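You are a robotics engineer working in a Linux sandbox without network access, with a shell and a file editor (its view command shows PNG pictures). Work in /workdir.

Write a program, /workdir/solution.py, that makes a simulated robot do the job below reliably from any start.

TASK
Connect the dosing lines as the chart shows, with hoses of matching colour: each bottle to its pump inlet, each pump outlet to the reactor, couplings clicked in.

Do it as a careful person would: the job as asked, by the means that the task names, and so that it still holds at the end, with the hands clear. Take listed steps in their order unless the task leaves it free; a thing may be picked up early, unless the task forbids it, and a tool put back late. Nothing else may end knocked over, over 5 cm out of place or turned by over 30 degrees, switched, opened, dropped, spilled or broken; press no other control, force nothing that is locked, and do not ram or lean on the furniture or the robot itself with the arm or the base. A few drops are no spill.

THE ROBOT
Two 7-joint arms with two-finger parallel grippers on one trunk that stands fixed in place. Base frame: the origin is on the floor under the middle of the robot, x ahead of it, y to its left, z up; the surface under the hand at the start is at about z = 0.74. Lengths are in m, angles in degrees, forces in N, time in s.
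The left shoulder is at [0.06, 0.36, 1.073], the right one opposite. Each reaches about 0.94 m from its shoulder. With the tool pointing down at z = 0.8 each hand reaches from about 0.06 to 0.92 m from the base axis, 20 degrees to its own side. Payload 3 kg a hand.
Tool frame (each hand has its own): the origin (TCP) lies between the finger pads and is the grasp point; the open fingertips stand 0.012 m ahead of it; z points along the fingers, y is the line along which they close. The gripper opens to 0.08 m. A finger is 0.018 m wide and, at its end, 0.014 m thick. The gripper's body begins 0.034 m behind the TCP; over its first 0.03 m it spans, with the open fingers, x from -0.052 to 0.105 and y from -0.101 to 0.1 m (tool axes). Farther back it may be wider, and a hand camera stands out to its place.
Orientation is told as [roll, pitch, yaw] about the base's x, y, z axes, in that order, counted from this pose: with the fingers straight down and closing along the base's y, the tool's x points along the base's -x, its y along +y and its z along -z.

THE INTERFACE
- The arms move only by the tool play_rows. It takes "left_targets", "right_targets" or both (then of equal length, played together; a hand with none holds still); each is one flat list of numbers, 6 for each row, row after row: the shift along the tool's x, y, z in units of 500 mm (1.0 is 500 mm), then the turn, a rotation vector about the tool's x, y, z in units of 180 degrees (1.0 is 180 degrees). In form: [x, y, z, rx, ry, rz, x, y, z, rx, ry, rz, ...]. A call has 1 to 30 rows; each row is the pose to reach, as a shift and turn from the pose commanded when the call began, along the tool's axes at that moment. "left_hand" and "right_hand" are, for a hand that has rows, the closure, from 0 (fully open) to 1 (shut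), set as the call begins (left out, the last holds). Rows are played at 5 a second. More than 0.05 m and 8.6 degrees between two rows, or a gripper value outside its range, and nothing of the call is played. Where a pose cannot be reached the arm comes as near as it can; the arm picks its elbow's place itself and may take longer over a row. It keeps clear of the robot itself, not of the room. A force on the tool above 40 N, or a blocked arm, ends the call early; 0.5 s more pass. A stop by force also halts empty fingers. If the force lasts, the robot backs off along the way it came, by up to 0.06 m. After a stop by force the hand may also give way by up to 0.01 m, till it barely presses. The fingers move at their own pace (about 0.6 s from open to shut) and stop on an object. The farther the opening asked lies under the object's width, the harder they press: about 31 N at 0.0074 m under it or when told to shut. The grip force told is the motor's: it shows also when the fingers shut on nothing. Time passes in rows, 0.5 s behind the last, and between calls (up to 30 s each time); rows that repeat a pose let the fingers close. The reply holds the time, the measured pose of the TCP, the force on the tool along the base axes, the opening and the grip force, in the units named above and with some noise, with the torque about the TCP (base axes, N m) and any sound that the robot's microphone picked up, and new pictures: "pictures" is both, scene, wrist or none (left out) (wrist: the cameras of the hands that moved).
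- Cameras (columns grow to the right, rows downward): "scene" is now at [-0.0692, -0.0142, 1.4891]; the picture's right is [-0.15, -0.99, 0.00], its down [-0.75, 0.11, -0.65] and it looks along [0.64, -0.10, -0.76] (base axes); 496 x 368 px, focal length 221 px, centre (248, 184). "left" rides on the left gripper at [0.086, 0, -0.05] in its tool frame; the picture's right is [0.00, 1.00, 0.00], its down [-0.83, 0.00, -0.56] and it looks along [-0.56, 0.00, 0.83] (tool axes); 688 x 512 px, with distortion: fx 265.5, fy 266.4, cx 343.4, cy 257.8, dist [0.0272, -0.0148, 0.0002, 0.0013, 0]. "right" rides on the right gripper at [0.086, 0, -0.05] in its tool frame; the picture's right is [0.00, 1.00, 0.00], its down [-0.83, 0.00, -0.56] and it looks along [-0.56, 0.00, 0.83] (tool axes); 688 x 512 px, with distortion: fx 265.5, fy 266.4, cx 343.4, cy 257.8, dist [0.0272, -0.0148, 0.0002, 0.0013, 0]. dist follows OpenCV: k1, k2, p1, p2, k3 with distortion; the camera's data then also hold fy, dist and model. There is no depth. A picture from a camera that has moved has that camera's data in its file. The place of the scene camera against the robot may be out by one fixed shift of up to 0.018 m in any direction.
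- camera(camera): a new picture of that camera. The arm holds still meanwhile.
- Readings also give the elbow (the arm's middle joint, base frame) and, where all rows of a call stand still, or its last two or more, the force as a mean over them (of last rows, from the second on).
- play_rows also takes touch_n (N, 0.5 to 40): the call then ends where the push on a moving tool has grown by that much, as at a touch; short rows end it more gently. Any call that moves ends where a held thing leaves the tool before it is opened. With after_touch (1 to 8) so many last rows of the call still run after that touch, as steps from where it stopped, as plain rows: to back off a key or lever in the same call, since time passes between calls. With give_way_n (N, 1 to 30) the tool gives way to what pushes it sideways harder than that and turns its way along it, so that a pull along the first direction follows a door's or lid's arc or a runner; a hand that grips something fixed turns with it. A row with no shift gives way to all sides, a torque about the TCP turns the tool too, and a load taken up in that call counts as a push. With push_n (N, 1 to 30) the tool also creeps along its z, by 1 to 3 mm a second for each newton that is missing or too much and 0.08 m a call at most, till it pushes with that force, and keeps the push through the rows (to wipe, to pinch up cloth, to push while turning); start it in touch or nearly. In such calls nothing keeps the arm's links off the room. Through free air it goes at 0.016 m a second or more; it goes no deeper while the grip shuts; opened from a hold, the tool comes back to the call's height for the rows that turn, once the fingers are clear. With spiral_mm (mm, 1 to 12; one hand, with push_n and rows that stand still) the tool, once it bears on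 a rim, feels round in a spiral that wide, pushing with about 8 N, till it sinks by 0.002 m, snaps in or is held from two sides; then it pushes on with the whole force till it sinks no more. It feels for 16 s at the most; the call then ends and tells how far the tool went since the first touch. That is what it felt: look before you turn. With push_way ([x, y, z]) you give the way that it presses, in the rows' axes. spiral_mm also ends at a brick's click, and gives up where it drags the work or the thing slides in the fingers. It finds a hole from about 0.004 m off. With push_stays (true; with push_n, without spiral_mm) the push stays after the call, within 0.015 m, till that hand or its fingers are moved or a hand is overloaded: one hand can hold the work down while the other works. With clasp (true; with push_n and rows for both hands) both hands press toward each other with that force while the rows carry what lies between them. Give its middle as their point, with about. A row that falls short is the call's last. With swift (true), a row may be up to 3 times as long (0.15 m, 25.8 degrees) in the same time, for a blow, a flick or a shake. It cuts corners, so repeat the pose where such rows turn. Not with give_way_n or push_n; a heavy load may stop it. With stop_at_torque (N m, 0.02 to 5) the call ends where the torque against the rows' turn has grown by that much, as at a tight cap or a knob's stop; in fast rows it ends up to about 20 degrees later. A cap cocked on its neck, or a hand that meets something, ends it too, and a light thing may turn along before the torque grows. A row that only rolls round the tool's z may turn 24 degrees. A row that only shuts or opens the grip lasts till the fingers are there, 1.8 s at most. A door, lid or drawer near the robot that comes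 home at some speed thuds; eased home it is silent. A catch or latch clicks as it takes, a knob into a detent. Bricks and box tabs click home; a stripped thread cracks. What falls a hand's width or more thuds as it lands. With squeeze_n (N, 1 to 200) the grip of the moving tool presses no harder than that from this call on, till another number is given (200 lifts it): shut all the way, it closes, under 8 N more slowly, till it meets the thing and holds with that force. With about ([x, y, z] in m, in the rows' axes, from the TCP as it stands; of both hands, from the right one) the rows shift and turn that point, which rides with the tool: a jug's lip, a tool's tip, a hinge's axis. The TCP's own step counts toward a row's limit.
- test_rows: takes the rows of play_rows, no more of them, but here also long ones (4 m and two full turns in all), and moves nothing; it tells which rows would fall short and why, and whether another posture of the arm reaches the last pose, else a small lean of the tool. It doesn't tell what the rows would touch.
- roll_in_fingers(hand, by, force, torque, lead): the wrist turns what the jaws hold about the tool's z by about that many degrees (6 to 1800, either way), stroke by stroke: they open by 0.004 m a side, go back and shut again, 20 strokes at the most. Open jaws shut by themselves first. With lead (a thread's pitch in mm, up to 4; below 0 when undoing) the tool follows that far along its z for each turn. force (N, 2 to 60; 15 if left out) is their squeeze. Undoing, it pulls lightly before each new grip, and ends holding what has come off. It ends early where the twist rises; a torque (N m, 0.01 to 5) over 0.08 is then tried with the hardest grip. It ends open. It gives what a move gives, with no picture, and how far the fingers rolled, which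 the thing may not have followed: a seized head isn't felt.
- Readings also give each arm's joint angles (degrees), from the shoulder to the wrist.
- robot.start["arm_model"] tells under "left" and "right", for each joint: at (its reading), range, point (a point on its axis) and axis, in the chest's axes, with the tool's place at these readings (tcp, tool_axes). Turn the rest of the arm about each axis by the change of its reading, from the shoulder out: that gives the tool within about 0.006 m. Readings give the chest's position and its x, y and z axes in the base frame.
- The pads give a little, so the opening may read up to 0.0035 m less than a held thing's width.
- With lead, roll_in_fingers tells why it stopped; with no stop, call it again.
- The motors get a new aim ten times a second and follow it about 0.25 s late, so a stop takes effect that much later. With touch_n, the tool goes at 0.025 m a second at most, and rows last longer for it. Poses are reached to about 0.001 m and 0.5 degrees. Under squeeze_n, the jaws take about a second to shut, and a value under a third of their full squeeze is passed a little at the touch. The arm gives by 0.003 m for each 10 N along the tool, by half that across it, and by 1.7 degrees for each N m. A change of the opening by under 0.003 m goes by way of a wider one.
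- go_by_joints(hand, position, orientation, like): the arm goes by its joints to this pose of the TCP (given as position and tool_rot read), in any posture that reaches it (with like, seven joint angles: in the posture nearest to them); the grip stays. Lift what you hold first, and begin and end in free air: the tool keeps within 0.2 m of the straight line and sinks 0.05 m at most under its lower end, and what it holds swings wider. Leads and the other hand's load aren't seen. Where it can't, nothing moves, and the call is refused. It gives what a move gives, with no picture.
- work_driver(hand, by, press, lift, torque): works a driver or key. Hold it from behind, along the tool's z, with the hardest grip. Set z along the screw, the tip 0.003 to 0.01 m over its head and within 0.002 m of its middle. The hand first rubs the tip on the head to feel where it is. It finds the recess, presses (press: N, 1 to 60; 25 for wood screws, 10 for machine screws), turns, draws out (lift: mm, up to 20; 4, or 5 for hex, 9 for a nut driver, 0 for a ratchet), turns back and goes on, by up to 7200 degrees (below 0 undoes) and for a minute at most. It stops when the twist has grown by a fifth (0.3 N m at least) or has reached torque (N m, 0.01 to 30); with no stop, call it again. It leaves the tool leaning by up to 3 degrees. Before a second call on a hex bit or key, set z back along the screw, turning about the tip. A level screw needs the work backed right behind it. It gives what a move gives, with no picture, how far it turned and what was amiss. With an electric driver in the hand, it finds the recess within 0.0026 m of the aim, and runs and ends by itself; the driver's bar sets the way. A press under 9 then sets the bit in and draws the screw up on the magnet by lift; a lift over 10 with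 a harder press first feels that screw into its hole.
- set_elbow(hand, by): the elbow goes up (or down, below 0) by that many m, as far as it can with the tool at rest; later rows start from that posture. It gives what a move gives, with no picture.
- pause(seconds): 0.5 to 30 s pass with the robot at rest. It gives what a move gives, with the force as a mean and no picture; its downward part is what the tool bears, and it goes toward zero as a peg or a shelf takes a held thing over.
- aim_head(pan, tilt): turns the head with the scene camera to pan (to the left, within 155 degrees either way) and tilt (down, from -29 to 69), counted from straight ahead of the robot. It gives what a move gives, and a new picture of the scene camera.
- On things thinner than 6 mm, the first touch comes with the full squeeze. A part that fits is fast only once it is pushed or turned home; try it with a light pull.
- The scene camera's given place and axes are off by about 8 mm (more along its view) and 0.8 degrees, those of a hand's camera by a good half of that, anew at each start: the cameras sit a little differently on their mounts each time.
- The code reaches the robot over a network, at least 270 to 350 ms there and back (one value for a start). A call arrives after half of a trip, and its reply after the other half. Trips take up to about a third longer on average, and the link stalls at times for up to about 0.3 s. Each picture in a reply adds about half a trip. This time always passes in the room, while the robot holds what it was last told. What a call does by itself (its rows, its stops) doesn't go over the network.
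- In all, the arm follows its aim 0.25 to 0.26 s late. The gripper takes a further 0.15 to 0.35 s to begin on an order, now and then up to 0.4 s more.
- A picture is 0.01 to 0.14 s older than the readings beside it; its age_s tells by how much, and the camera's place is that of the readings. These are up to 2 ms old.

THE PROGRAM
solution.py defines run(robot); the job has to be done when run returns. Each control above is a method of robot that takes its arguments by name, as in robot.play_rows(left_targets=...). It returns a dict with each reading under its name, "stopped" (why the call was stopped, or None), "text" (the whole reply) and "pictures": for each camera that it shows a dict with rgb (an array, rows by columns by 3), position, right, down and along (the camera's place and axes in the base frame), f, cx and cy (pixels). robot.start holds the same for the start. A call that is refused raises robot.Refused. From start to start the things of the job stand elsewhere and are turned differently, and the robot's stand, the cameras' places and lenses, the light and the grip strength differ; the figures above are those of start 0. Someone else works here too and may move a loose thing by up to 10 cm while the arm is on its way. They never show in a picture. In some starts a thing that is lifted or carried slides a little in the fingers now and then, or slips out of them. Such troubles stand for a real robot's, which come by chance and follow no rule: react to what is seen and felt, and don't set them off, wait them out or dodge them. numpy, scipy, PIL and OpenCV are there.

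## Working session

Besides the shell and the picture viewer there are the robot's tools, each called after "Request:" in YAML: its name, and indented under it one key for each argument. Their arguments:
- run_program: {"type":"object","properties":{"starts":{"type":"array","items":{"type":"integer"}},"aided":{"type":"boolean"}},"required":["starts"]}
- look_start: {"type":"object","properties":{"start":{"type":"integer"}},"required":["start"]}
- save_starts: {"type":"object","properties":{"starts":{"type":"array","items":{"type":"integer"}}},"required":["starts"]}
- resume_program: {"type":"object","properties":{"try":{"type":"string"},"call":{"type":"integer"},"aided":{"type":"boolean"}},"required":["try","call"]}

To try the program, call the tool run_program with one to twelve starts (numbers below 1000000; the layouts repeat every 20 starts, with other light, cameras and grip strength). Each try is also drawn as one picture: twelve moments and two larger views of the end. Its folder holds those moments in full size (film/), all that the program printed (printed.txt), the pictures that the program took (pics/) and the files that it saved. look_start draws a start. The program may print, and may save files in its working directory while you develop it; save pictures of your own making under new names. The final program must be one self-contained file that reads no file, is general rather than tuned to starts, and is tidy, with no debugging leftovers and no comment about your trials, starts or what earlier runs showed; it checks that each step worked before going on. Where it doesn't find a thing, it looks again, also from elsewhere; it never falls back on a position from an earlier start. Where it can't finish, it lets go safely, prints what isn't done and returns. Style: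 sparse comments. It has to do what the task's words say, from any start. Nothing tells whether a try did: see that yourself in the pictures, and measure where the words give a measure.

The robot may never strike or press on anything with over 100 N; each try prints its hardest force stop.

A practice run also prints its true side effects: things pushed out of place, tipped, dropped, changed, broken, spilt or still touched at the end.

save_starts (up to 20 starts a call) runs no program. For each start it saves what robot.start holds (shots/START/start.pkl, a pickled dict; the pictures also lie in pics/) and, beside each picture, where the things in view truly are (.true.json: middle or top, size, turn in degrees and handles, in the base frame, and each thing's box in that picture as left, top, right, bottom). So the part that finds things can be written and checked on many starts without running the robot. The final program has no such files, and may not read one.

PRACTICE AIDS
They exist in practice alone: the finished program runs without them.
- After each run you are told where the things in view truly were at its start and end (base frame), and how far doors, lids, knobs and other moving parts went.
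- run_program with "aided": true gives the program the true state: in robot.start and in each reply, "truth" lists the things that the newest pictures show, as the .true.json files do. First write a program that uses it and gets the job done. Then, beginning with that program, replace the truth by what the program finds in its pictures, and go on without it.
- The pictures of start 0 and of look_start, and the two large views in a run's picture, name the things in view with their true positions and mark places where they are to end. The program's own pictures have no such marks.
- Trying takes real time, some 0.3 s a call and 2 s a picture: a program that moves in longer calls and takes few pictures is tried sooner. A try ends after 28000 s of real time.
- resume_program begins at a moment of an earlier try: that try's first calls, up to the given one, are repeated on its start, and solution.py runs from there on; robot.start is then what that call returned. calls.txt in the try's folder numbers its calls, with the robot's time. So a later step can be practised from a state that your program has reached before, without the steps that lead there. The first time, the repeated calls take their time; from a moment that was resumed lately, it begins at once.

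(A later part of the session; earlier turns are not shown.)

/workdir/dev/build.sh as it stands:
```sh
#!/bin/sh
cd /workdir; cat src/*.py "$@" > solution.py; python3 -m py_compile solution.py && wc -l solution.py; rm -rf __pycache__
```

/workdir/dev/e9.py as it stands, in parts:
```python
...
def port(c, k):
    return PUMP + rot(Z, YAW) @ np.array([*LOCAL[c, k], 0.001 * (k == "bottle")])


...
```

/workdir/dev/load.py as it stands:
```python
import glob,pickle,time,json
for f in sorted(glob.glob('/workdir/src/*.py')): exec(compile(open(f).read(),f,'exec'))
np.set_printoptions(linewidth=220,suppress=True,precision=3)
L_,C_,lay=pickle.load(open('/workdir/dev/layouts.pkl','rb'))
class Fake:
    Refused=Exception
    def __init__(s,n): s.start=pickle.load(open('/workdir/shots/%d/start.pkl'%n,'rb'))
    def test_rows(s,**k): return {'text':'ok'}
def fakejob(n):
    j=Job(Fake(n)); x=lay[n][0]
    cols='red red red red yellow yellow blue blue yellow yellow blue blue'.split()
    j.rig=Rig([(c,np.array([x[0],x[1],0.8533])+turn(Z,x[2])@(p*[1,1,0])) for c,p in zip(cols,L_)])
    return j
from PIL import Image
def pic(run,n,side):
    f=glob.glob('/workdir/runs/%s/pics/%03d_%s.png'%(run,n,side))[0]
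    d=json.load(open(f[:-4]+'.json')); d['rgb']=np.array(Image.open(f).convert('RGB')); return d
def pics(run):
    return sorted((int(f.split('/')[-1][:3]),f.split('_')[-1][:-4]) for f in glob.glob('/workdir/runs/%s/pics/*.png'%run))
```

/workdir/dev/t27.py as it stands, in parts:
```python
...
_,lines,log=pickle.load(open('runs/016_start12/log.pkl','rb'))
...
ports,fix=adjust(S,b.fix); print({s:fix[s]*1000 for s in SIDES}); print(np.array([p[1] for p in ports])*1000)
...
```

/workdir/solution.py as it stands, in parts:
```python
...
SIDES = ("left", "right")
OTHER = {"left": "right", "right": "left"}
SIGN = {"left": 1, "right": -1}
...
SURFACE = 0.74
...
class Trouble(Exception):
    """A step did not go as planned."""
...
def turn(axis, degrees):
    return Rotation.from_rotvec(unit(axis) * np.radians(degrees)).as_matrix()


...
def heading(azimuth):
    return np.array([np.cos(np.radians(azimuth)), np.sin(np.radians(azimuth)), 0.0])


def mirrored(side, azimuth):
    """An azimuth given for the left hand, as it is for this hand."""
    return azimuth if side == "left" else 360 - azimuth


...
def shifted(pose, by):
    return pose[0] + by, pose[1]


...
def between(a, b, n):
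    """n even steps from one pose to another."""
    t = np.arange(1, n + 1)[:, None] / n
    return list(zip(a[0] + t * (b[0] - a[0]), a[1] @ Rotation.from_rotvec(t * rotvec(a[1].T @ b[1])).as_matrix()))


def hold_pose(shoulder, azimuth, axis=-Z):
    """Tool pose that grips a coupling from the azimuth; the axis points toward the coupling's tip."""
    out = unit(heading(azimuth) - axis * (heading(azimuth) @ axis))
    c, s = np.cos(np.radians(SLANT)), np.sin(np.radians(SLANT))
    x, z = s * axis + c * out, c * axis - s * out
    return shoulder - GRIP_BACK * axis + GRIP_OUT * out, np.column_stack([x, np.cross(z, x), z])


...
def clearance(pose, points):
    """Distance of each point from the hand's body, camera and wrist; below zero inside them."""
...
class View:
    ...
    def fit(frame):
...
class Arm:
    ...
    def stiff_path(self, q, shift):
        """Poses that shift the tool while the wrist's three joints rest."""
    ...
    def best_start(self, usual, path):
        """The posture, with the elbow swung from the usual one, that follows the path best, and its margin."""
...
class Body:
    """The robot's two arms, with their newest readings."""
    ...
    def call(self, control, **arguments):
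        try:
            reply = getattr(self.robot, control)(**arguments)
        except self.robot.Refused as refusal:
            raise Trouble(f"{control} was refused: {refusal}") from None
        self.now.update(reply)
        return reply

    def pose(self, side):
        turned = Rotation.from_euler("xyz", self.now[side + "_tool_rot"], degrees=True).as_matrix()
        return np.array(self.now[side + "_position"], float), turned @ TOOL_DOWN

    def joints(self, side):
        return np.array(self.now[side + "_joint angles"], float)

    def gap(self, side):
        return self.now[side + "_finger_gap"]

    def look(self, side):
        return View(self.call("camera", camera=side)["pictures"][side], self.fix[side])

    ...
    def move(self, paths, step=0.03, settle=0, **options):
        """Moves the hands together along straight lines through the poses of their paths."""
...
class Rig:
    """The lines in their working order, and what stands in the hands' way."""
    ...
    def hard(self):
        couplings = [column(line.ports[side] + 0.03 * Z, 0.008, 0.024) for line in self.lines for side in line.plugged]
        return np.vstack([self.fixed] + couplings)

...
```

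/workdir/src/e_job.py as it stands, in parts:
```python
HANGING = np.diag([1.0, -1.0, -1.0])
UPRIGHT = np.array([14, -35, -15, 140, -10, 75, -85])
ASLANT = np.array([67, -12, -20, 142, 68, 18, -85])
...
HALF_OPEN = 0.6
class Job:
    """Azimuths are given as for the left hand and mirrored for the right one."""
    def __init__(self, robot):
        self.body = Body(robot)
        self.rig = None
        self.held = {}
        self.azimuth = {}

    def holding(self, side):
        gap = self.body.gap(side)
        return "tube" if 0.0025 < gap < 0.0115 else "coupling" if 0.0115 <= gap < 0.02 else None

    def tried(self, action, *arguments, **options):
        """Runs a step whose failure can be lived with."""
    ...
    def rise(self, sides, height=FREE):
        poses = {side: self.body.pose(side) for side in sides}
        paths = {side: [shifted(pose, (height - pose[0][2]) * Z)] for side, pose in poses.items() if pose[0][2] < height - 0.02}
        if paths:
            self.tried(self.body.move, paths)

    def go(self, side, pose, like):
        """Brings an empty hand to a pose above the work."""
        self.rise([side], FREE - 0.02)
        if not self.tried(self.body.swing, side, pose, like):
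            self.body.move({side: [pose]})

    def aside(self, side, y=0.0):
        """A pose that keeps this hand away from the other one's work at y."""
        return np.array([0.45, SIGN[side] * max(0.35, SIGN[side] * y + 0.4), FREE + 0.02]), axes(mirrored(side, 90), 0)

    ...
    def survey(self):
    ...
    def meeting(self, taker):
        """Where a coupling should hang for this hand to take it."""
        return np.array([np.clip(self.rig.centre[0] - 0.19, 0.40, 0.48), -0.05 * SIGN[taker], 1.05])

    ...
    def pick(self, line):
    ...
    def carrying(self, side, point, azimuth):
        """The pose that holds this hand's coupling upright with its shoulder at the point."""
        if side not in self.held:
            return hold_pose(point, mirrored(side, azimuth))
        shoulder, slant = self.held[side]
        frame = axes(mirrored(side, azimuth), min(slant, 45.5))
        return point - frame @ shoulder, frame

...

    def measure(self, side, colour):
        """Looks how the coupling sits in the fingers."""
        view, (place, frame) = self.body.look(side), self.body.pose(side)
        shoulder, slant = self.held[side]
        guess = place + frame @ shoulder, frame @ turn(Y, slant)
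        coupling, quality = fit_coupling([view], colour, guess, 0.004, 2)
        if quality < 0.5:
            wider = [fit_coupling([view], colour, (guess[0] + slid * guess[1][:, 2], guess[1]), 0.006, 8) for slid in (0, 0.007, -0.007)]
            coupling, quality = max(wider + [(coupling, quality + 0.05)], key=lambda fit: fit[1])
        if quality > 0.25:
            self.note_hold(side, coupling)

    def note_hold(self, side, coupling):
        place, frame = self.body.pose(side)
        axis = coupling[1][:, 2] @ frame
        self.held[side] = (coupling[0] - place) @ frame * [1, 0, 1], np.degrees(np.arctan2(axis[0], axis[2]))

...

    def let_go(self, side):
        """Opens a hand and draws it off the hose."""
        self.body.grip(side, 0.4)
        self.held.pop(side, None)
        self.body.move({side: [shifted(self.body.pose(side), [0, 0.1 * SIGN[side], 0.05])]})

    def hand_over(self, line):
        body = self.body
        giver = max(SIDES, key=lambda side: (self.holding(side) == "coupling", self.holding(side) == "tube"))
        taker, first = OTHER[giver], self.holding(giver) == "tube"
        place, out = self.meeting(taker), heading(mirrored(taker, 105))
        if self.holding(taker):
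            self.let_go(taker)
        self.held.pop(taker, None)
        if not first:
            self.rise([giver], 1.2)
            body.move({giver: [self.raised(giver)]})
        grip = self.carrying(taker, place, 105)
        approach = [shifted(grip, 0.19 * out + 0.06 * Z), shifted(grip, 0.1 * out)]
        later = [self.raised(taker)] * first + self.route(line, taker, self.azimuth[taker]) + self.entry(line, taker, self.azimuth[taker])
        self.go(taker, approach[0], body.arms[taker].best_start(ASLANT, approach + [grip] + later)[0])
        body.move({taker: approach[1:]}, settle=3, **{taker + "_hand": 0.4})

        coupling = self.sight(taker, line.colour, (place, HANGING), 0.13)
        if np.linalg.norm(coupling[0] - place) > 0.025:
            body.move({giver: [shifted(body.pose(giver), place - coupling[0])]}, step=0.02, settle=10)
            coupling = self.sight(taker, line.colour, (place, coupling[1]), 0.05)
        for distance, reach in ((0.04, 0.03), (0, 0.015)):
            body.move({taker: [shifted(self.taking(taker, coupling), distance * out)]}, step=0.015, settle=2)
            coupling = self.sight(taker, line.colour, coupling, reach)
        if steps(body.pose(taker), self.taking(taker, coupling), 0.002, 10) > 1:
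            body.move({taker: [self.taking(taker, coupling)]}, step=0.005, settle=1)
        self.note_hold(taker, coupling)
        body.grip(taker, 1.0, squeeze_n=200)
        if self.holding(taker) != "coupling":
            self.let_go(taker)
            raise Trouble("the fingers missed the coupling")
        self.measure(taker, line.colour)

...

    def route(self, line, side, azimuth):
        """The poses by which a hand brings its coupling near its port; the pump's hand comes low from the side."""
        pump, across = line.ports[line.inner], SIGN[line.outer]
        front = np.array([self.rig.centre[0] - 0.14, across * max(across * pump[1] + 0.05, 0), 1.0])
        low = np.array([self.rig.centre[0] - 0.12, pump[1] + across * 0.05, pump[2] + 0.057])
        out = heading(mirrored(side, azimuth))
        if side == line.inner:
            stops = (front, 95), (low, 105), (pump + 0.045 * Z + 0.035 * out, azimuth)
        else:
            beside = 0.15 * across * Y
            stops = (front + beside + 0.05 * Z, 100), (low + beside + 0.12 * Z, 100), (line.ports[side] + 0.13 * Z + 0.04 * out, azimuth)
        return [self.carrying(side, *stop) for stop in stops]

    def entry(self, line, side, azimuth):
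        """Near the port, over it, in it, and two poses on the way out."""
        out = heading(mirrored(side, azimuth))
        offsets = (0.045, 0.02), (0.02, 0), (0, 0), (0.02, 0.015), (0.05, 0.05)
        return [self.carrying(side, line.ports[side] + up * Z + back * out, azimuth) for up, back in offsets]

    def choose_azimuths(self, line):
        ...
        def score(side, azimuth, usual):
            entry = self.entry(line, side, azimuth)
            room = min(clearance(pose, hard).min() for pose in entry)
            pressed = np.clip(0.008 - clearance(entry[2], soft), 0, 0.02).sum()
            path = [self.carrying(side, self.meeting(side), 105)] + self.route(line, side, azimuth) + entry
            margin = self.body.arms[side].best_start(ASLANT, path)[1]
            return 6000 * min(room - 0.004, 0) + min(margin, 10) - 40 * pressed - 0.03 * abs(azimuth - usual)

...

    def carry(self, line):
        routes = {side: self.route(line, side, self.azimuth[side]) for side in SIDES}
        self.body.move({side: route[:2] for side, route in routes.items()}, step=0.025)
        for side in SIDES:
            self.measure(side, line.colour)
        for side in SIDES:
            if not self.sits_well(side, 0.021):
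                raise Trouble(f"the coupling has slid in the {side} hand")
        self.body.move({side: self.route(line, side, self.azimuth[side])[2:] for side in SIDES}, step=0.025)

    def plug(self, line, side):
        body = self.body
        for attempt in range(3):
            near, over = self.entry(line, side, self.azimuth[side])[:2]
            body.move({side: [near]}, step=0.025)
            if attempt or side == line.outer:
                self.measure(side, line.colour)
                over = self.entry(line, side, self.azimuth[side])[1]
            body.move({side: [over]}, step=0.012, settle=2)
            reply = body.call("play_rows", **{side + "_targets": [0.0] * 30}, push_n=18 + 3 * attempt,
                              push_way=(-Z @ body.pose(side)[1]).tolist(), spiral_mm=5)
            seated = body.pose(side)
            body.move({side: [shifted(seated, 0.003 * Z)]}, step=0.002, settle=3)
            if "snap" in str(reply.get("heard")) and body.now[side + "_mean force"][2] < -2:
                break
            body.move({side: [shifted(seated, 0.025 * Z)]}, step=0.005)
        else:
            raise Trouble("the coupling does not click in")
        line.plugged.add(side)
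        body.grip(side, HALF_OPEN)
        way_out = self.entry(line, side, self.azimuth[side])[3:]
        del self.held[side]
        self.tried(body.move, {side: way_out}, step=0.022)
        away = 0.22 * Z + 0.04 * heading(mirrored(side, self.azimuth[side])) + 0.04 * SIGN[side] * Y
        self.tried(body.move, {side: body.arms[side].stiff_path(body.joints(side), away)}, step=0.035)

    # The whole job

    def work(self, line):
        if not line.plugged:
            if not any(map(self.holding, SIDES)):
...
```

```bash
cd /workdir && python3 - <<'EOF'
p='/workdir/src/e_job.py'; s=open(p).read()
a=s.index("    def measure(self, side, colour):"); b=s.index("    def let_go(self, side):")
s=s[:a]+'''    def seat(self, side, coupling):
        """A coupling's shoulder in the tool's axes and its slant to the fingers."""
        place, frame = self.body.pose(side)
        axis = coupling[1][:, 2] @ frame
        return (coupling[0] - place) @ frame * [1, 0, 1], np.degrees(np.arctan2(axis[0], axis[2]))

    def measure(self, side, colour):
        """Looks whether the coupling has slid in the fingers; small changes in depth are taken for noise."""
        if self.holding(side) != "coupling":
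            raise Trouble(f"the {side} hand has lost its coupling")
        view, (place, frame) = self.body.look(side), self.body.pose(side)
        shoulder, slant = self.held[side]
        guess = place + frame @ shoulder, frame @ turn(Y, slant)
        coupling, quality = fit_coupling([view], colour, guess, 0.004, 2)
        if quality < 0.5:
            wider = [fit_coupling([view], colour, (guess[0] + slid * guess[1][:, 2], guess[1]), 0.006, 8) for slid in (0, 0.007, -0.007)]
            coupling, quality = max(wider + [(coupling, quality + 0.05)], key=lambda fit: fit[1])
        if quality > 0.25:
            seen = self.seat(side, coupling)
            depth, _, slid = (seen[0] - shoulder) @ turn(Y, slant)
            noise = abs(depth) < 0.003 and abs(seen[1] - slant) < 5
            self.held[side] = (shoulder + slid * turn(Y, slant)[:, 2], slant) if noise else seen

    def check_hold(self, line, side):
        self.measure(side, line.colour)
        shoulder, slant = self.held[side]
        room = clearance(self.entry(line, side)[2], self.rig.hard()).min()
        if not (room > 0.0005 and 0.017 < shoulder @ turn(Y, slant)[:, 2] < 0.034 and 35 < slant < 52):
            self.unfit.add(side)
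            raise Trouble(f"the coupling has slid in the {side} hand")

'''+s[b:]
s=s.replace("        self.note_hold(taker, coupling)\n","        self.held[taker] = self.seat(taker, coupling)\n")
s=s.replace("        self.azimuth = {}\n","        self.azimuth = {}\n        self.unfit = set()\n",1)
s=s.replace("self.route(line, taker, self.azimuth[taker]) + self.entry(line, taker, self.azimuth[taker])","self.route(line, taker) + self.entry(line, taker)")
s=s.replace('''    def route(self, line, side, azimuth):
        """The poses by which a hand brings its coupling near its port; the pump's hand comes low from the side."""
''','''    def route(self, line, side):
        """The poses by which a hand brings its coupling near its port; the pump's hand comes low from the side."""
        azimuth = self.azimuth[side]
''')
s=s.replace('''    def entry(self, line, side, azimuth):
        """Near the port, over it, in it, and two poses on the way out."""
''','''    def entry(self, line, side):
        """Near the port, over it, in it, and two poses on the way out."""
        azimuth = self.azimuth[side]
''')
s=s.replace('''            entry = self.entry(line, side, azimuth)
''','''            self.azimuth[side] = azimuth
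            entry = self.entry(line, side)
''').replace("self.route(line, side, azimuth) + entry","self.route(line, side) + entry")
a=s.index("    def carry(self, line):")
s=s[:a]+'''    def carry(self, line):
        self.body.move({side: self.route(line, side)[:2] for side in SIDES}, step=0.025, settle=1)
        for side in SIDES:
            self.check_hold(line, side)
        self.body.move({side: self.route(line, side)[2:] for side in SIDES}, step=0.025)

    def pull(self, side, force, length):
        """Pulls upward till that force is felt; tells whether it was, with the coupling still in its port."""
        start = self.body.pose(side)
        rows = self.body.rows(side, between(start, shifted(start, length * Z), 12))
        reply = self.body.call("play_rows", **{side + "_targets": rows}, touch_n=force)
        return bool(reply["stopped"]) and self.body.pose(side)[0][2] - start[0][2] < 0.005

    def push_in(self, line, side):
        body = self.body
        body.move({side: [self.entry(line, side)[1]]}, step=0.012, settle=2)
        reply = body.call("play_rows", **{side + "_targets": [0.0] * 30}, push_n=18,
                          push_way=(-Z @ body.pose(side)[1]).tolist(), spiral_mm=5)
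        home = body.pose(side)[0][2] - self.entry(line, side)[2][0][2] < 0.002
        if (home or "snap" in str(reply.get("heard"))) and self.pull(side, 4, 0.012):
            return True
        place, frame = body.pose(side)
        body.move({side: [(np.r_[place[:2], self.entry(line, side)[1][0][2] + 0.003], frame)]}, step=0.005)
        return False

    def plug(self, line, side):
        body = self.body
        for _ in range(3):
            body.move({side: [self.entry(line, side)[0]]}, step=0.025, settle=1)
            self.check_hold(line, side)
            if self.push_in(line, side):
                break
        else:
            self.unfit.add(side)
            raise Trouble("the coupling does not click in")
        line.plugged.add(side)
        body.grip(side, HALF_OPEN)
        self.tried(body.move, {side: self.entry(line, side)[3:]}, step=0.022)
        del self.held[side]
        away = 0.22 * Z + 0.04 * heading(mirrored(side, self.azimuth[side])) + 0.04 * SIGN[side] * Y
        self.tried(body.move, {side: body.arms[side].stiff_path(body.joints(side), away)}, step=0.035)

    # Starting over

    def unplug(self, line):
        """Takes the pump's end out again, to get hold of the hose."""
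        body, side = self.body, line.inner
        self.held.pop(side, None)
        entry = self.entry(line, side)
        path = self.approach(side)[:2] + self.route(line, side) + entry[:1:-1]
        self.go(side, path[0], body.arms[side].best_start(ASLANT, path)[0])
        body.move({side: path[1:-2]}, step=0.025, **{side + "_hand": HALF_OPEN})
        body.move({side: path[-2:]}, step=0.01, settle=2)
        self.held[side] = self.seat(side, (line.ports[side], HANGING))
        body.grip(side, 1.0, squeeze_n=200)
        if self.holding(side) != "coupling":
            body.grip(side, HALF_OPEN)
            raise Trouble("the fingers missed the plugged coupling")
        body.move({side: [shifted(body.pose(side), 0.03 * Z)]}, step=0.003)
        line.plugged.clear()

    def back_out(self, line):
        """Brings the hands back from the rig; a hand lets go if its coupling sits badly."""
        body, paths = self.body, {}
        for side in SIDES:
            stops = self.route(line, side)
            place = body.pose(side)[0]
            if side not in line.plugged and place[2] < stops[0][0][2] and place[0] > stops[1][0][0] - 0.02:
                paths[side] = stops[np.argmin([np.linalg.norm(stop[0] - place) for stop in stops])::-1]
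        if paths:
            self.tried(body.move, paths, step=0.025)
        if self.unfit and all(map(self.holding, SIDES)):
            self.let_go(self.unfit.pop())
        self.unfit.clear()

    def put_down(self):
        """Lays a hose that is still held on the table and opens the hands."""
        body = self.body
        holders = [side for side in SIDES if self.holding(side)]
        for side in holders[1:]:
            self.tried(self.let_go, side)
        for side in holders[:1]:
            self.tried(self.go, OTHER[side], self.aside(OTHER[side]), UPRIGHT)
            self.rise([side], 1.2)
            x, frame = self.meeting(side)[0], body.pose(side)[1]
            path = [(np.array([x, SIGN[side] * y, SURFACE + z]), frame) for y, z in ((0.12, 0.35), (0.25, 0.15), (0.38, 0.06))]
            self.tried(body.move, {side: path}, step=0.02)
        for side in SIDES:
            self.tried(body.grip, side, HALF_OPEN)
        self.held.clear()
        self.rise(SIDES)

    # The whole job

    def work(self, line, again):
        if line.plugged and (line.outer in self.unfit or not self.holding(line.outer)):
            self.unplug(line)
        if not line.plugged:
            if again:
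                self.back_out(line)
            if not any(map(self.holding, SIDES)):
                self.pick(line)
            while not all(self.holding(side) == "coupling" for side in SIDES):
                self.hand_over(line)
            self.carry(line)
            self.plug(line, line.inner)
        self.plug(line, line.outer)

    def connect(self, line):
        self.choose_azimuths(line)
        if not any(self.tried(self.work, line, attempt > 0) for attempt in range(8)):
            self.put_down()

    def run(self):
        if not self.tried(self.survey):
            print("Not done: no line is connected.")
            return
        for line in self.rig.lines:
            self.connect(line)
        for side in SIDES:
            self.tried(self.home, side)
        for line in self.rig.lines:
            if len(line.plugged) < 2:
                print(f"Not done: the {line}.")


def run(robot):
    Job(robot).run()
'''
s=s.replace('''    def hand_over(self, line):
''','''    def approach(self, side):
        """Two poses on the way to the meeting place, and the grip there."""
        grip, out = hold_pose(self.meeting(side), mirrored(side, 105)), heading(mirrored(side, 105))
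        return [shifted(grip, 0.19 * out + 0.06 * Z), shifted(grip, 0.1 * out), grip]

    def hand_over(self, line):
''')
s=s.replace('''        grip = self.carrying(taker, place, 105)
        approach = [shifted(grip, 0.19 * out + 0.06 * Z), shifted(grip, 0.1 * out)]
''','''        approach = self.approach(taker)
''').replace("approach + [grip] + later","approach + later").replace("body.move({taker: approach[1:]}, settle=3","body.move({taker: [approach[1]]}, settle=3")
open(p,'w').write(s)
EOF
cat > dev/tail.py <<'EOF'


# ---- development only
import copy, glob, pickle, sys, time
np.set_printoptions(linewidth=250, suppress=True, precision=4)
_call, _n, _log, _job = Body.call, [1], [], []


def _logged(self, control, **a):
    who = [f.f_code.co_name for f in (sys._getframe(k) for k in range(1, 6)) if f.f_code.co_name not in ("move", "tried", "<listcomp>", "wrapped", "_logged", "swing", "grip")][:2]
    r = _call(self, control, **a)
    _n[0] += 1
    sides = [s for s in SIDES if s + "_targets" in a or s in (a.get("hand"), a.get("camera"))]
    stop = (r.get("stopped") or "")
    for k, v in (("it sank and bears again", "SANK"), ("changed by as much as was asked", "TOUCH")):
        stop = v if k in stop else stop
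    if control != "camera":
        print("  #%d %.1f %s%s" % (_n[0], self.now["clock"], "/".join(who[::-1]), "~" * (control == "go_by_joints")), " ".join("%s %s q%s F%s g%.4f" % (s[0], np.round(self.now[s + "_position"], 3), np.round(self.joints(s)).astype(int), np.round(self.now[s + "_contact_force"]).astype(int), self.gap(s)) for s in sides),
              r.get("heard") or "", stop[:250], [v for k, v in r.items() if "since the first" in k] or "", flush=True)
    j = _job[0]
    state = dict(held=dict(j.held), azimuth=dict(j.azimuth), unfit=set(j.unfit), plugged=j.rig and [set(l.plugged) for l in j.rig.lines])
    _log.append((_n[0], control, who, {k: v for k, v in self.now.items() if k not in ("pictures", "arm_model", "text")}, state))
    return r


Body.call = _logged


def _true(job, colour, shoulder, axis):
    k = [t for t in job.body.now.get("truth", []) if t["name"] == colour + " coupling"]
    if not k:
        return ""
    t = min(k, key=lambda t: np.linalg.norm(np.array(t["centre"]) - shoulder))
    return "err %s true tilt %s" % (((shoulder - 0.006 * axis - t["centre"]) * 1000).round(1), t.get("tilt"))


def _wrap(cls, name, after):
    f = getattr(cls, name)

    def wrapped(self, *a, **k):
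        r = f(self, *a, **k)
        after(self, r, *a)
        return r
    setattr(cls, name, wrapped)


def _measured(j, r, side, colour):
    p, A = j.body.pose(side)
    sh, sl = j.held[side]
    print("    held #%d" % _n[0], side, "s %.4f out %.4f slant %.1f" % (sh @ turn(Y, sl)[:, 2], -sh @ turn(Y, sl)[:, 0], sl), _true(j, colour, p + A @ sh, A @ turn(Y, sl)[:, 2]), "q", np.round([q for q, _ in _q[-4:]], 2),
          "seen", [("%.4f %.1f" % (-x[0] @ turn(Y, sl)[:, 0], x[1])) for x in [j.seat(side, max(_q, key=lambda q: q[0])[1])]][0])
    del _q[:]


_q, _fit = [], fit_coupling


def fit_coupling(*a):
    r = _fit(*a)
    _q.append((r[1], r[0]))
    return r


def _sighted(j, r, side, colour, *a):
    print("    sight #%d" % _n[0], r[0], "tilt %.1f" % np.degrees(np.arccos(-r[1][2, 2])), _true(j, colour, r[0], r[1][:, 2]), "q %.2f" % max(q for q, _ in _q))
    del _q[:]


_wrap(Job, "measure", _measured)
_wrap(Job, "sight", _sighted)
_wrap(Job, "survey", lambda j, r: print("RIG", j.rig.centre, *[(1000 * j.body.fix[s]).round(1) for s in SIDES]))
_wrap(Job, "choose_azimuths", lambda j, r, line: print("LINE", line, j.azimuth, "wall", time.strftime("%H:%M:%S")))
_wrap(Job, "choose_pick", lambda j, r, line, hoses: print("    pick #%d" % _n[0], [(h[0][:2].round(3).tolist(), len(h)) for h in hoses], r and (r[0], r[1][0], r[2:])))
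_wrap(Arm, "best_start", lambda j, r, *a: sys._getframe(2).f_code.co_name in ("hand_over", "unplug") and print("    posture", r[0].round(), round(r[1])))


def _resumed(robot):
    now = dict(robot.start)
    for f in sorted(glob.glob("/workdir/runs/*/log.pkl"))[::-1]:
        saved = pickle.load(open(f, "rb"))
        if isinstance(saved, dict):
            hits = [l for l in saved["log"] if l[1] != "camera" and abs(l[3]["clock"] - now["clock"]) < 0.35 and np.allclose(l[3]["left_position"], now["left_position"], atol=0.001) and np.allclose(l[3]["right_position"], now["right_position"], atol=0.001)]
            if hits:
                break
    print("RESUMED", f, hits[0][0])
    robot.start = saved["start"]
    job = Job(robot)
    job.body.now.update(now)
    job.body.fix, job.rig = saved["fix"], Rig(saved["ports"])
    state = hits[0][4]
    job.held, job.azimuth, job.unfit = state["held"], state["azimuth"], state["unfit"]
    for line, plugged in zip(job.rig.lines, state["plugged"]):
        line.plugged = plugged
    _n[0] = hits[0][0]
    return job


def run(robot):
    print("wall", time.strftime("%H:%M:%S"))
    fresh = robot.start["clock"] == 0
    job = Job(robot) if fresh else _resumed(robot)
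    _job.append(job)
    try:
        (globals().get("fresh_run", Job.run) if fresh else resumed_run)(job)
    finally:
        print("wall", time.strftime("%H:%M:%S"))
        start = dict(robot.start, pictures={s: {"position": robot.start["pictures"][s]["position"]} for s in SIDES})
        pickle.dump(dict(start=start, fix=job.body.fix, ports=job.rig and [(l.colour, p) for l in job.rig.lines for p in l.ports.values()], log=_log), open("log.pkl", "wb"))
EOF
cat > dev/x1.py <<'EOF'


def fresh_run(j):
    j.survey()
    j.connect(j.rig.lines[0])
    for side in SIDES:
        j.home(side)


def resumed_run(j):
    b, line = j.body, j.rig.lines[0]
    s = "left"
    print("pull test", j.pull(s, 4, 0.012), b.now["left_position"], b.now["left_contact_force"])
    b.call("pause", seconds=0.5)
    print(b.now.get("left_mean force"))
    for k in range(25):
        r = b.call("play_rows", left_targets=b.rows(s, [shifted(b.pose(s), 0.0015 * Z)]))
        if r.get("heard") or r["stopped"]:
            break
    b.move({s: [shifted(j.entry(line, s)[1], 0.003 * Z)]}, step=0.005)
    j.plug(line, s)
    print("CASE D")
    j.let_go("right")
    j.connect(line)
    for side in SIDES:
        j.home(side)
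    b.call("camera", camera="scene")
EOF
cat > dev/conv16.py <<'EOF'
exec(open('dev/t27.py').read().split("C=[l")[0])
st=Fake(12).start; start=dict(st,pictures={s:{'position':st['pictures'][s]['position']} for s in SIDES})
held={}
for s,(sv,out,sl) in dict(left=(0.0262,0.0105,43),right=(0.0275,0.0055,43)).items():
    held[s]=(sv*turn(Y,sl)[:,2]-out*turn(Y,sl)[:,0],sl)
state=dict(held=held,azimuth={'left':155,'right':95},unfit=set(),plugged=[set() for _ in range(6)])
import os; os.makedirs('runs/016b',exist_ok=True)
pickle.dump(dict(start=start,fix=fix,ports=ports,log=[(l[0]+1,)+l[1:]+(state,) for l in log]),open('runs/016b/log.pkl','wb'))
EOF
python3 dev/conv16.py >/dev/null; sh dev/build.sh dev/tail.py dev/x1.py; python3 -m pyflakes solution.py 2>/dev/null | head
```

```text
1086 solution.py
```

Request:
resume_program:
  try: "runs/016_start12"
  call: 60
  aided: true

```text
start 12: the program crashed; ended at 114 s after 0 calls; force stops 0; side effects: dp blue hose0 a is still touched; dp blue hose0 b is still touched; dp blue hose0 is still touched; picture: runs/017_start12/film.png
truly, at the start (base frame, m): red hose middle [0.303, 0.247, 0.75]; red coupling middle [0.3, 0.427, 0.754], turned 135.0 degrees; red coupling middle [0.305, 0.067, 0.754], turned 133.0 degrees; yellow hose middle [0.35, 0.248, 0.75]; yellow coupling middle [0.347, 0.428, 0.754], turned 135.0 degrees; yellow coupling middle [0.352, 0.068, 0.754], turned 133.0 degrees; blue hose middle [0.397, 0.248, 0.75]; blue coupling middle [0.394, 0.428, 0.754], turned 135.0 degrees; blue coupling middle [0.399, 0.068, 0.754], turned 133.0 degrees; yellow hose middle [0.3, -0.209, 0.75]; yellow coupling middle [0.296, -0.029, 0.754], turned 136.0 degrees; yellow coupling middle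 [0.305, -0.389, 0.754], turned 134.0 degrees; blue hose middle [0.347, -0.208, 0.75]; blue coupling middle [0.343, -0.028, 0.754], turned 136.0 degrees; blue coupling middle [0.352, -0.388, 0.754], turned 134.0 degrees; red hose middle [0.394, -0.207, 0.75]
truly, at the end (base frame, m): red hose middle [0.303, 0.247, 0.75]; red coupling middle [0.3, 0.427, 0.754], turned -163.0 degrees; red coupling middle [0.305, 0.067, 0.754], turned -164.0 degrees; yellow hose middle [0.35, 0.248, 0.75]; yellow coupling middle [0.347, 0.428, 0.754], turned -163.0 degrees; yellow coupling middle [0.352, 0.068, 0.754], turned -164.0 degrees; blue hose middle [0.553, -0.086, 0.995]; blue coupling middle [0.593, -0.025, 0.859], turned -45.0 degrees; blue coupling middle [0.502, -0.192, 0.989], turned -86.0 degrees; yellow hose middle [0.3, -0.209, 0.75]; yellow coupling middle [0.296, -0.029, 0.754], turned 136.0 degrees; yellow coupling middle [0.305, -0.389, 0.754], turned 134.0 degrees; blue hose middle [0.347, -0.208, 0.75]; blue coupling middle [0.343, -0.028, 0.754], turned 136.0 degrees; blue coupling middle [0.352, -0.388, 0.754], turned 134.0 degrees; red hose middle [0.394, -0.207, 0.75]
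wall 02:10:35
Traceback (most recent call last):
  File "solution.py", line 1052, in run
    job = Job(robot) if fresh else _resumed(robot)
                                   ~~~~~~~~^^^^^^^
  File "solution.py", line 1036, in _resumed
    print("RESUMED", f, hits[0][0])
                        ~~~~^^^
IndexError: list index out of range
```

Request:
run_program:
  starts: [7,10,3]
  aided: true

```text
start 7: the program ran to its end; ended at 264 s after 112 calls; force stops 0; side effects: dp blue bottle tipped; picture: runs/018_start7/film.png
truly, at the start (base frame, m): red hose middle [0.297, 0.059, 0.75]; red coupling middle [0.302, 0.239, 0.754], turned 133.0 degrees; red coupling middle [0.292, -0.121, 0.754], turned 131.0 degrees; yellow hose middle [0.344, 0.058, 0.75]; yellow coupling middle [0.349, 0.238, 0.754], turned 133.0 degrees; yellow coupling middle [0.339, -0.122, 0.754], turned 131.0 degrees; blue hose middle [0.391, 0.057, 0.75]; blue coupling middle [0.396, 0.237, 0.754], turned 133.0 degrees; blue coupling middle [0.386, -0.123, 0.754], turned 131.0 degrees; yellow hose middle [0.289, -0.398, 0.75]; yellow coupling middle [0.282, -0.218, 0.754], turned 137.0 degrees; yellow coupling middle [0.296, -0.578, 0.754], turned 135.0 degrees; blue hose middle [0.336, -0.396, 0.75]; blue coupling middle [0.329, -0.217, 0.754], turned 137.0 degrees; blue coupling middle [0.343, -0.576, 0.754], turned 135.0 degrees; red hose middle [0.383, -0.395, 0.75]
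truly, at the end (base frame, m): red hose middle [0.297, 0.059, 0.75]; red coupling middle [0.302, 0.239, 0.754], turned 152.0 degrees; red coupling middle [0.292, -0.12, 0.754], turned -166.0 degrees; yellow hose middle [0.342, 0.064, 0.75]; yellow coupling middle [0.343, 0.244, 0.754], turned 122.0 degrees; yellow coupling middle [0.339, -0.116, 0.754], turned 119.0 degrees; blue hose middle [0.533, -0.062, 0.841]; blue coupling middle [0.467, 0.066, 0.764], turned -3.0 degrees; blue coupling middle [0.589, -0.157, 0.86], turned -148.0 degrees; yellow hose middle [0.289, -0.398, 0.75]; yellow coupling middle [0.282, -0.218, 0.754], turned 137.0 degrees; yellow coupling middle [0.296, -0.578, 0.754], turned 135.0 degrees; blue hose middle [0.336, -0.396, 0.75]; blue coupling middle [0.329, -0.217, 0.754], turned 137.0 degrees; blue coupling middle [0.343, -0.576, 0.754], turned 135.0 degrees; red hose middle [0.383, -0.395, 0.75]
right hand fell short
    posture [ 41. -55. -13. 166.  31.  39. -64.] 8
  #94 219.6 go/rise r [ 0.39  -0.021  1.038] q[ 76 -22 -30 154  56  17 -89] F[0 0 0] g0.0323   
the right hand fell short
  #95 221.6 unplug/go~ r [ 0.349 -0.142  1.135] q[ 42 -54 -13 166  31  39 -64] F[0 0 0] g0.0323   
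  #96 224.1 work/unplug r [ 0.391 -0.022  1.038] q[ 75 -22 -30 154  58  18 -90] F[0 0 0] g0.0323   
the right hand fell short
    posture [ 41. -55. -13. 166.  31.  39. -64.] 8
  #97 225.2 go/rise r [ 0.39  -0.022  1.04 ] q[ 74 -22 -29 154  57  18 -90] F[0 0 0] g0.0323   
the right hand fell short
  #98 227.3 unplug/go~ r [ 0.349 -0.142  1.134] q[ 42 -55 -13 166  30  39 -63] F[0 0 0] g0.0323   
  #99 230.0 work/unplug r [ 0.389 -0.02   1.038] q[ 77 -22 -31 154  57  17 -90] F[-1 -1  0] g0.0323   
the right hand fell short
    posture [ 41. -55. -13. 166.  31.  39. -64.] 8
  #100 231.1 go/rise r [ 0.389 -0.02   1.038] q[ 77 -22 -31 154  57  17 -90] F[0 0 0] g0.0323   
the right hand fell short
  #101 233.2 unplug/go~ r [ 0.349 -0.141  1.135] q[ 41 -54 -12 166  31  39 -64] F[ 0 -1 -1] g0.0323   
  #102 235.6 work/unplug r [ 0.389 -0.02   1.036] q[ 76 -22 -30 154  58  18 -91] F[0 0 0] g0.0323   
the right hand fell short
  #103 236.7 go/rise r [ 0.389 -0.02   1.037] q[ 75 -22 -30 154  58  18 -91] F[0 1 1] g0.0323   
the right hand fell short
  #104 240.3 go~ r [ 0.45  -0.399  1.15 ] q[ 15 -32 -17 137  -9  74 -88] F[0 1 0] g0.0323   
  #105 243.5 put_down/rise l [ 0.472 -0.035  1.187] q[ 64 -14 -24 127  37  40 -68] F[0 0 0] g0.0001 thud stopped in row 10 (left hand): the held thing left the tool; the commanded pose is now the measured one 
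stopped in row 10 (left hand): the held thing left the tool; the commanded pose is now the measured one
  #106 247.4 connect/put_down l [0.401 0.175 1.007] q[ 55 -35 -39 165  36  30 -95] F[1 0 0] g0.0001   
  #107 251.4 connect/put_down l [0.398 0.379 0.801] q[  91  -30 -116  159   32   26 -140] F[ 1 -1  1] g0.0001   
  #108 253.5 connect/put_down l [0.397 0.38  0.8  ] q[  91  -30 -116  159   32   26 -140] F[ 0  0 -1] g0.0318   
  #109 255.9 connect/put_down r [ 0.451 -0.4    1.15 ] q[ 15 -32 -17 137  -9  74 -88] F[0 0 1] g0.0323   
  #110 259.0 put_down/rise l [0.397 0.379 1.131] q[ 21 -46 -38 149  17  72 -97] F[0 1 0] g0.0318   
  #111 261.8 home/go~ l [0.38  0.098 1.13 ] q[ 23 -20  18 129  -5  80 -48] F[1 0 0] g0.0318   
  #112 263.4 home/go~ r [ 0.38  -0.503  1.13 ] q[ -4 -42 -11 148 -23  71 -95] F[ 0  0 -1] g0.0323   
wall 02:21:12

start 10: the program ran to its end; ended at 278 s after 135 calls; force stops 0; side effects: dp blue bottle tipped; picture: runs/018_start10/film.png
truly, at the start (base frame, m): red hose middle [0.301, 0.095, 0.75]; red coupling middle [0.295, 0.274, 0.754], turned 137.0 degrees; red coupling middle [0.308, -0.085, 0.754], turned 134.0 degrees; yellow hose middle [0.348, 0.096, 0.75]; yellow coupling middle [0.342, 0.276, 0.754], turned 137.0 degrees; yellow coupling middle [0.355, -0.084, 0.754], turned 134.0 degrees; blue hose middle [0.395, 0.098, 0.75]; blue coupling middle [0.389, 0.278, 0.754], turned 137.0 degrees; blue coupling middle [0.402, -0.082, 0.754], turned 134.0 degrees; yellow hose middle [0.303, -0.355, 0.75]; yellow coupling middle [0.303, -0.175, 0.754], turned 135.0 degrees; yellow coupling middle [0.303, -0.535, 0.754], turned 132.0 degrees; blue hose middle [0.35, -0.355, 0.75]; blue coupling middle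 [0.35, -0.175, 0.754], turned 135.0 degrees; blue coupling middle [0.35, -0.535, 0.754], turned 132.0 degrees; red hose middle [0.397, -0.355, 0.75]
truly, at the end (base frame, m): red hose middle [0.301, 0.095, 0.75]; red coupling middle [0.295, 0.275, 0.754], turned -162.0 degrees; red coupling middle [0.308, -0.085, 0.754], turned -163.0 degrees; yellow hose middle [0.348, 0.096, 0.75]; yellow coupling middle [0.342, 0.276, 0.754], turned -162.0 degrees; yellow coupling middle [0.355, -0.084, 0.754], turned -163.0 degrees; blue hose middle [0.418, -0.384, 0.754]; blue coupling middle [0.43, -0.226, 0.767], turned -177.0 degrees; blue coupling middle [0.365, -0.442, 0.755], turned 101.0 degrees; yellow hose middle [0.303, -0.355, 0.75]; yellow coupling middle [0.303, -0.175, 0.754], turned 165.0 degrees; yellow coupling middle [0.303, -0.535, 0.754], turned 110.0 degrees; blue hose middle [0.346, -0.356, 0.75]; blue coupling middle [0.35, -0.176, 0.754], turned 130.0 degrees; blue coupling middle [0.35, -0.536, 0.754], turned 161.0 degrees; red hose middle [0.397, -0.355, 0.75]
] q[ 61 -33 -17 161  46  17 -72] F[1 0 0] g0.0477   
the hanging coupling is not seen
  #109 230.5 work/hand_over r [ 0.398 -0.138  1.31 ] q[ 52 -46 -22 135  18  59 -53] F[ 0  0 -3] g0.0145   
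    posture [ 41. -55. -13. 166.  31.  39. -64.] 8
  #110 231.8 go/rise l [0.373 0.054 1.11 ] q[ 55 -36 -12 159  40  23 -65] F[0 0 0] g0.0477   
  #111 233.5 hand_over/go~ l [0.348 0.141 1.135] q[ 42 -55 -13 166  30  38 -63] F[-1  1  0] g0.0477   
  #112 235.8 work/hand_over l [0.373 0.055 1.074] q[ 62 -33 -18 161  45  17 -71] F[0 0 0] g0.0477   
the hanging coupling is not seen
  #115 238.4 work/hand_over r [ 0.398 -0.138  1.31 ] q[ 52 -47 -22 135  18  59 -53] F[ 0  0 -2] g0.0145   
    posture [ 41. -55. -13. 166.  31.  39. -64.] 8
  #116 239.7 go/rise l [0.372 0.054 1.109] q[ 56 -36 -13 159  39  23 -64] F[0 0 0] g0.0477   
  #117 241.4 hand_over/go~ l [0.348 0.141 1.135] q[ 42 -55 -13 166  31  39 -63] F[ 0  0 -1] g0.0477   
  #118 243.7 work/hand_over l [0.372 0.055 1.075] q[ 61 -33 -17 161  46  17 -72] F[0 0 0] g0.0477   
the hanging coupling is not seen
  #121 246.5 work/hand_over r [ 0.398 -0.138  1.31 ] q[ 52 -46 -22 135  18  59 -53] F[ 1  0 -2] g0.0144   
    posture [ 41. -55. -13. 166.  31.  39. -64.] 8
  #122 247.8 go/rise l [0.372 0.055 1.109] q[ 55 -36 -13 159  40  23 -65] F[-1  0 -1] g0.0477   
  #123 249.4 hand_over/go~ l [0.349 0.142 1.134] q[ 42 -55 -13 166  30  38 -63] F[0 0 0] g0.0477   
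  #124 251.7 work/hand_over l [0.372 0.054 1.075] q[ 61 -33 -18 161  44  18 -71] F[-1  1  1] g0.0477   
the hanging coupling is not seen
  #127 254.7 go/rise l [0.371 0.054 1.11 ] q[ 56 -36 -13 159  39  23 -64] F[0 1 0] g0.0477   
  #128 257.6 go~ l [0.45  0.399 1.15 ] q[ 14 -32 -17 137  -9  74 -87] F[ 0 -1  0] g0.0477   
  #129 261.7 connect/put_down r [ 0.399 -0.163  1.024] q[ 61 -42 -43 167  26  23 -82] F[-1  0  0] g0.0144   
  #130 265.8 connect/put_down r [ 0.401 -0.381  0.801] q[  84  -38 -114  160   18   21 -128] F[-1  0  1] g0.0144   
  #131 268.6 connect/put_down l [0.45  0.4   1.151] q[ 14 -32 -17 137  -9  74 -87] F[0 0 0] g0.0319   
  #132 270.7 connect/put_down r [ 0.401 -0.381  0.801] q[  84  -38 -114  160   18   21 -128] F[0 0 0] g0.0319   
  #133 273.8 put_down/rise r [ 0.399 -0.38   1.129] q[ 26 -51 -43 151  13  68 -90] F[ 0 -1  0] g0.0319   
  #134 275.9 home/go~ l [0.38  0.176 1.13 ] q[ 22 -29  12 138  -7  79 -56] F[0 1 0] g0.0319   
  #135 278.0 home/go~ r [ 0.38  -0.424  1.13 ] q[  3 -44  -5 150 -19  75 -85] F[-1  0  0] g0.0319   
wall 02:22:00

start 3: the program ran to its end; ended at 189 s after 94 calls; force stops 0; side effects: none; picture: runs/018_start3/film.png
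truly, at the start (base frame, m): red hose middle [0.305, 0.247, 0.75]; red coupling middle [0.308, 0.427, 0.754], turned 134.0 degrees; red coupling middle [0.302, 0.066, 0.754], turned 131.0 degrees; yellow hose middle [0.352, 0.246, 0.75]; yellow coupling middle [0.355, 0.426, 0.754], turned 134.0 degrees; yellow coupling middle [0.349, 0.066, 0.754], turned 131.0 degrees; blue hose middle [0.399, 0.245, 0.75]; blue coupling middle [0.402, 0.425, 0.754], turned 134.0 degrees; blue coupling middle [0.396, 0.065, 0.754], turned 131.0 degrees; yellow hose middle [0.294, -0.229, 0.75]; yellow coupling middle [0.284, -0.049, 0.754], turned 138.0 degrees; yellow coupling middle [0.304, -0.409, 0.754], turned 135.0 degrees; blue hose middle [0.341, -0.226, 0.75]; blue coupling middle [0.331, -0.046, 0.754], turned 138.0 degrees; blue coupling middle [0.35, -0.406, 0.754], turned 135.0 degrees; red hose middle [0.388, -0.224, 0.75]
truly, at the end (base frame, m): red hose middle [0.305, 0.247, 0.75]; red coupling middle [0.308, 0.427, 0.754], turned -165.0 degrees; red coupling middle [0.302, 0.066, 0.754], turned -166.0 degrees; yellow hose middle [0.352, 0.246, 0.75]; yellow coupling middle [0.355, 0.426, 0.754], turned -165.0 degrees; yellow coupling middle [0.349, 0.066, 0.754], turned -166.0 degrees; blue hose middle [0.557, -0.087, 0.951]; blue coupling middle [0.598, -0.036, 0.86], turned -40.0 degrees; blue coupling middle [0.514, -0.164, 0.859], turned -93.0 degrees; yellow hose middle [0.294, -0.229, 0.75]; yellow coupling middle [0.284, -0.049, 0.754], turned 138.0 degrees; yellow coupling middle [0.304, -0.409, 0.754], turned 135.0 degrees; blue hose middle [0.341, -0.226, 0.75]; blue coupling middle [0.331, -0.046, 0.754], turned 138.0 degrees; blue coupling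 middle [0.35, -0.406, 0.754], turned 135.0 degrees; red hose middle [0.388, -0.224, 0.75]
6  105  134  -12 -103] F[1 0 0] g0.0153   
    held #72 left s 0.0269 out 0.0102 slant 42.4 err [ 0.5 -0.1 -2.5] true tilt 1 q [0.59] seen 0.0082 42.4
  #73 134.8 plug/push_in l [ 0.59  -0.033  0.899] q[  67   38  -23  101  132  -10 -102] F[0 0 0] g0.0153   
  #74 139.5 plug/push_in l [ 0.59  -0.032  0.878] q[  73   41  -29  102  134   -6 -100] F[0 0 0] g0.0153 snap SANK [[-0.0001, 0.0, -0.0062]]
  #75 141.3 push_in/pull l [ 0.59  -0.032  0.879] q[  72   41  -29  102  133   -7 -100] F[-1  1  1] g0.0153  TOUCH 
  #76 143.3 work/plug l [ 0.59  -0.032  0.879] q[  72   41  -29  102  133   -7 -100] F[0 0 0] g0.0323   
  #77 145.2 work/plug l [ 0.543 -0.014  0.927] q[  82   31  -36  112  134   -9 -100] F[0 1 0] g0.0323   
  #78 147.8 work/plug l [0.502 0.046 1.138] q[ 84 -16 -38 129 126  -8 -90] F[0 1 0] g0.0323   
  #79 149.6 work/plug r [ 0.512 -0.19   0.922] q[ 108  -23  -95  146   40   25 -111] F[0 0 0] g0.0150   
    held #80 right s 0.0255 out 0.0060 slant 40.5 err [ 0.1  0.8 -0.9] true tilt 3 q [0.74] seen 0.0072 39.7
  #81 152.0 plug/push_in r [ 0.513 -0.17   0.897] q[ 119  -27 -104  145   39   20 -110] F[1 0 0] g0.0150   
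  #82 163.5 plug/push_in r [ 0.512 -0.17   0.879] q[ 122  -30 -107  146   37   15 -111] F[ 0  0 -6] g0.0145  SANK [[-0.0012, -0.0002, -0.0038]]
  #83 165.3 plug/push_in r [ 0.513 -0.169  0.902] q[ 117  -27 -102  146   37   19 -109] F[0 0 0] g0.0145   
  #84 166.8 work/plug r [ 0.512 -0.191  0.921] q[ 107  -25  -95  147   37   24 -109] F[1 0 0] g0.0145   
    held #85 right s 0.0256 out 0.0060 slant 40.5 err [-0.1  0.3 -1.5] true tilt 0 q [0.71] seen 0.0067 40.0
  #86 169.1 plug/push_in r [ 0.514 -0.17   0.897] q[ 119  -28 -104  145   37   19 -109] F[-1  0  0] g0.0145   
  #87 173.8 plug/push_in r [ 0.513 -0.171  0.877] q[ 122  -32 -108  145   36   17 -111] F[-2 -1  1] g0.0145 snap SANK [[0.0, -0.0007, -0.0086]]
  #88 175.2 push_in/pull r [ 0.513 -0.171  0.877] q[ 122  -32 -108  145   36   17 -111] F[0 0 0] g0.0145  TOUCH 
  #89 177.2 work/plug r [ 0.514 -0.171  0.877] q[ 122  -32 -108  145   36   17 -111] F[1 0 0] g0.0318   
  #90 179.1 work/plug r [ 0.509 -0.22   0.928] q[  99  -24  -91  148   35   28 -110] F[-1  0  1] g0.0318   
  #91 181.5 work/plug r [ 0.502 -0.312  1.163] q[  56  -59  -58  154   39   30 -112] F[2 0 0] g0.0318   
  #92 185.8 home/go~ l [0.38  0.308 1.13 ] q[ 17 -41   0 147 -14  78 -69] F[0 0 0] g0.0323   
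  #93 188.6 home/go~ r [ 0.38  -0.292  1.13 ] q[ 17 -39   2 146 -13  79 -68] F[0 0 0] g0.0318   
wall 02:17:34
```

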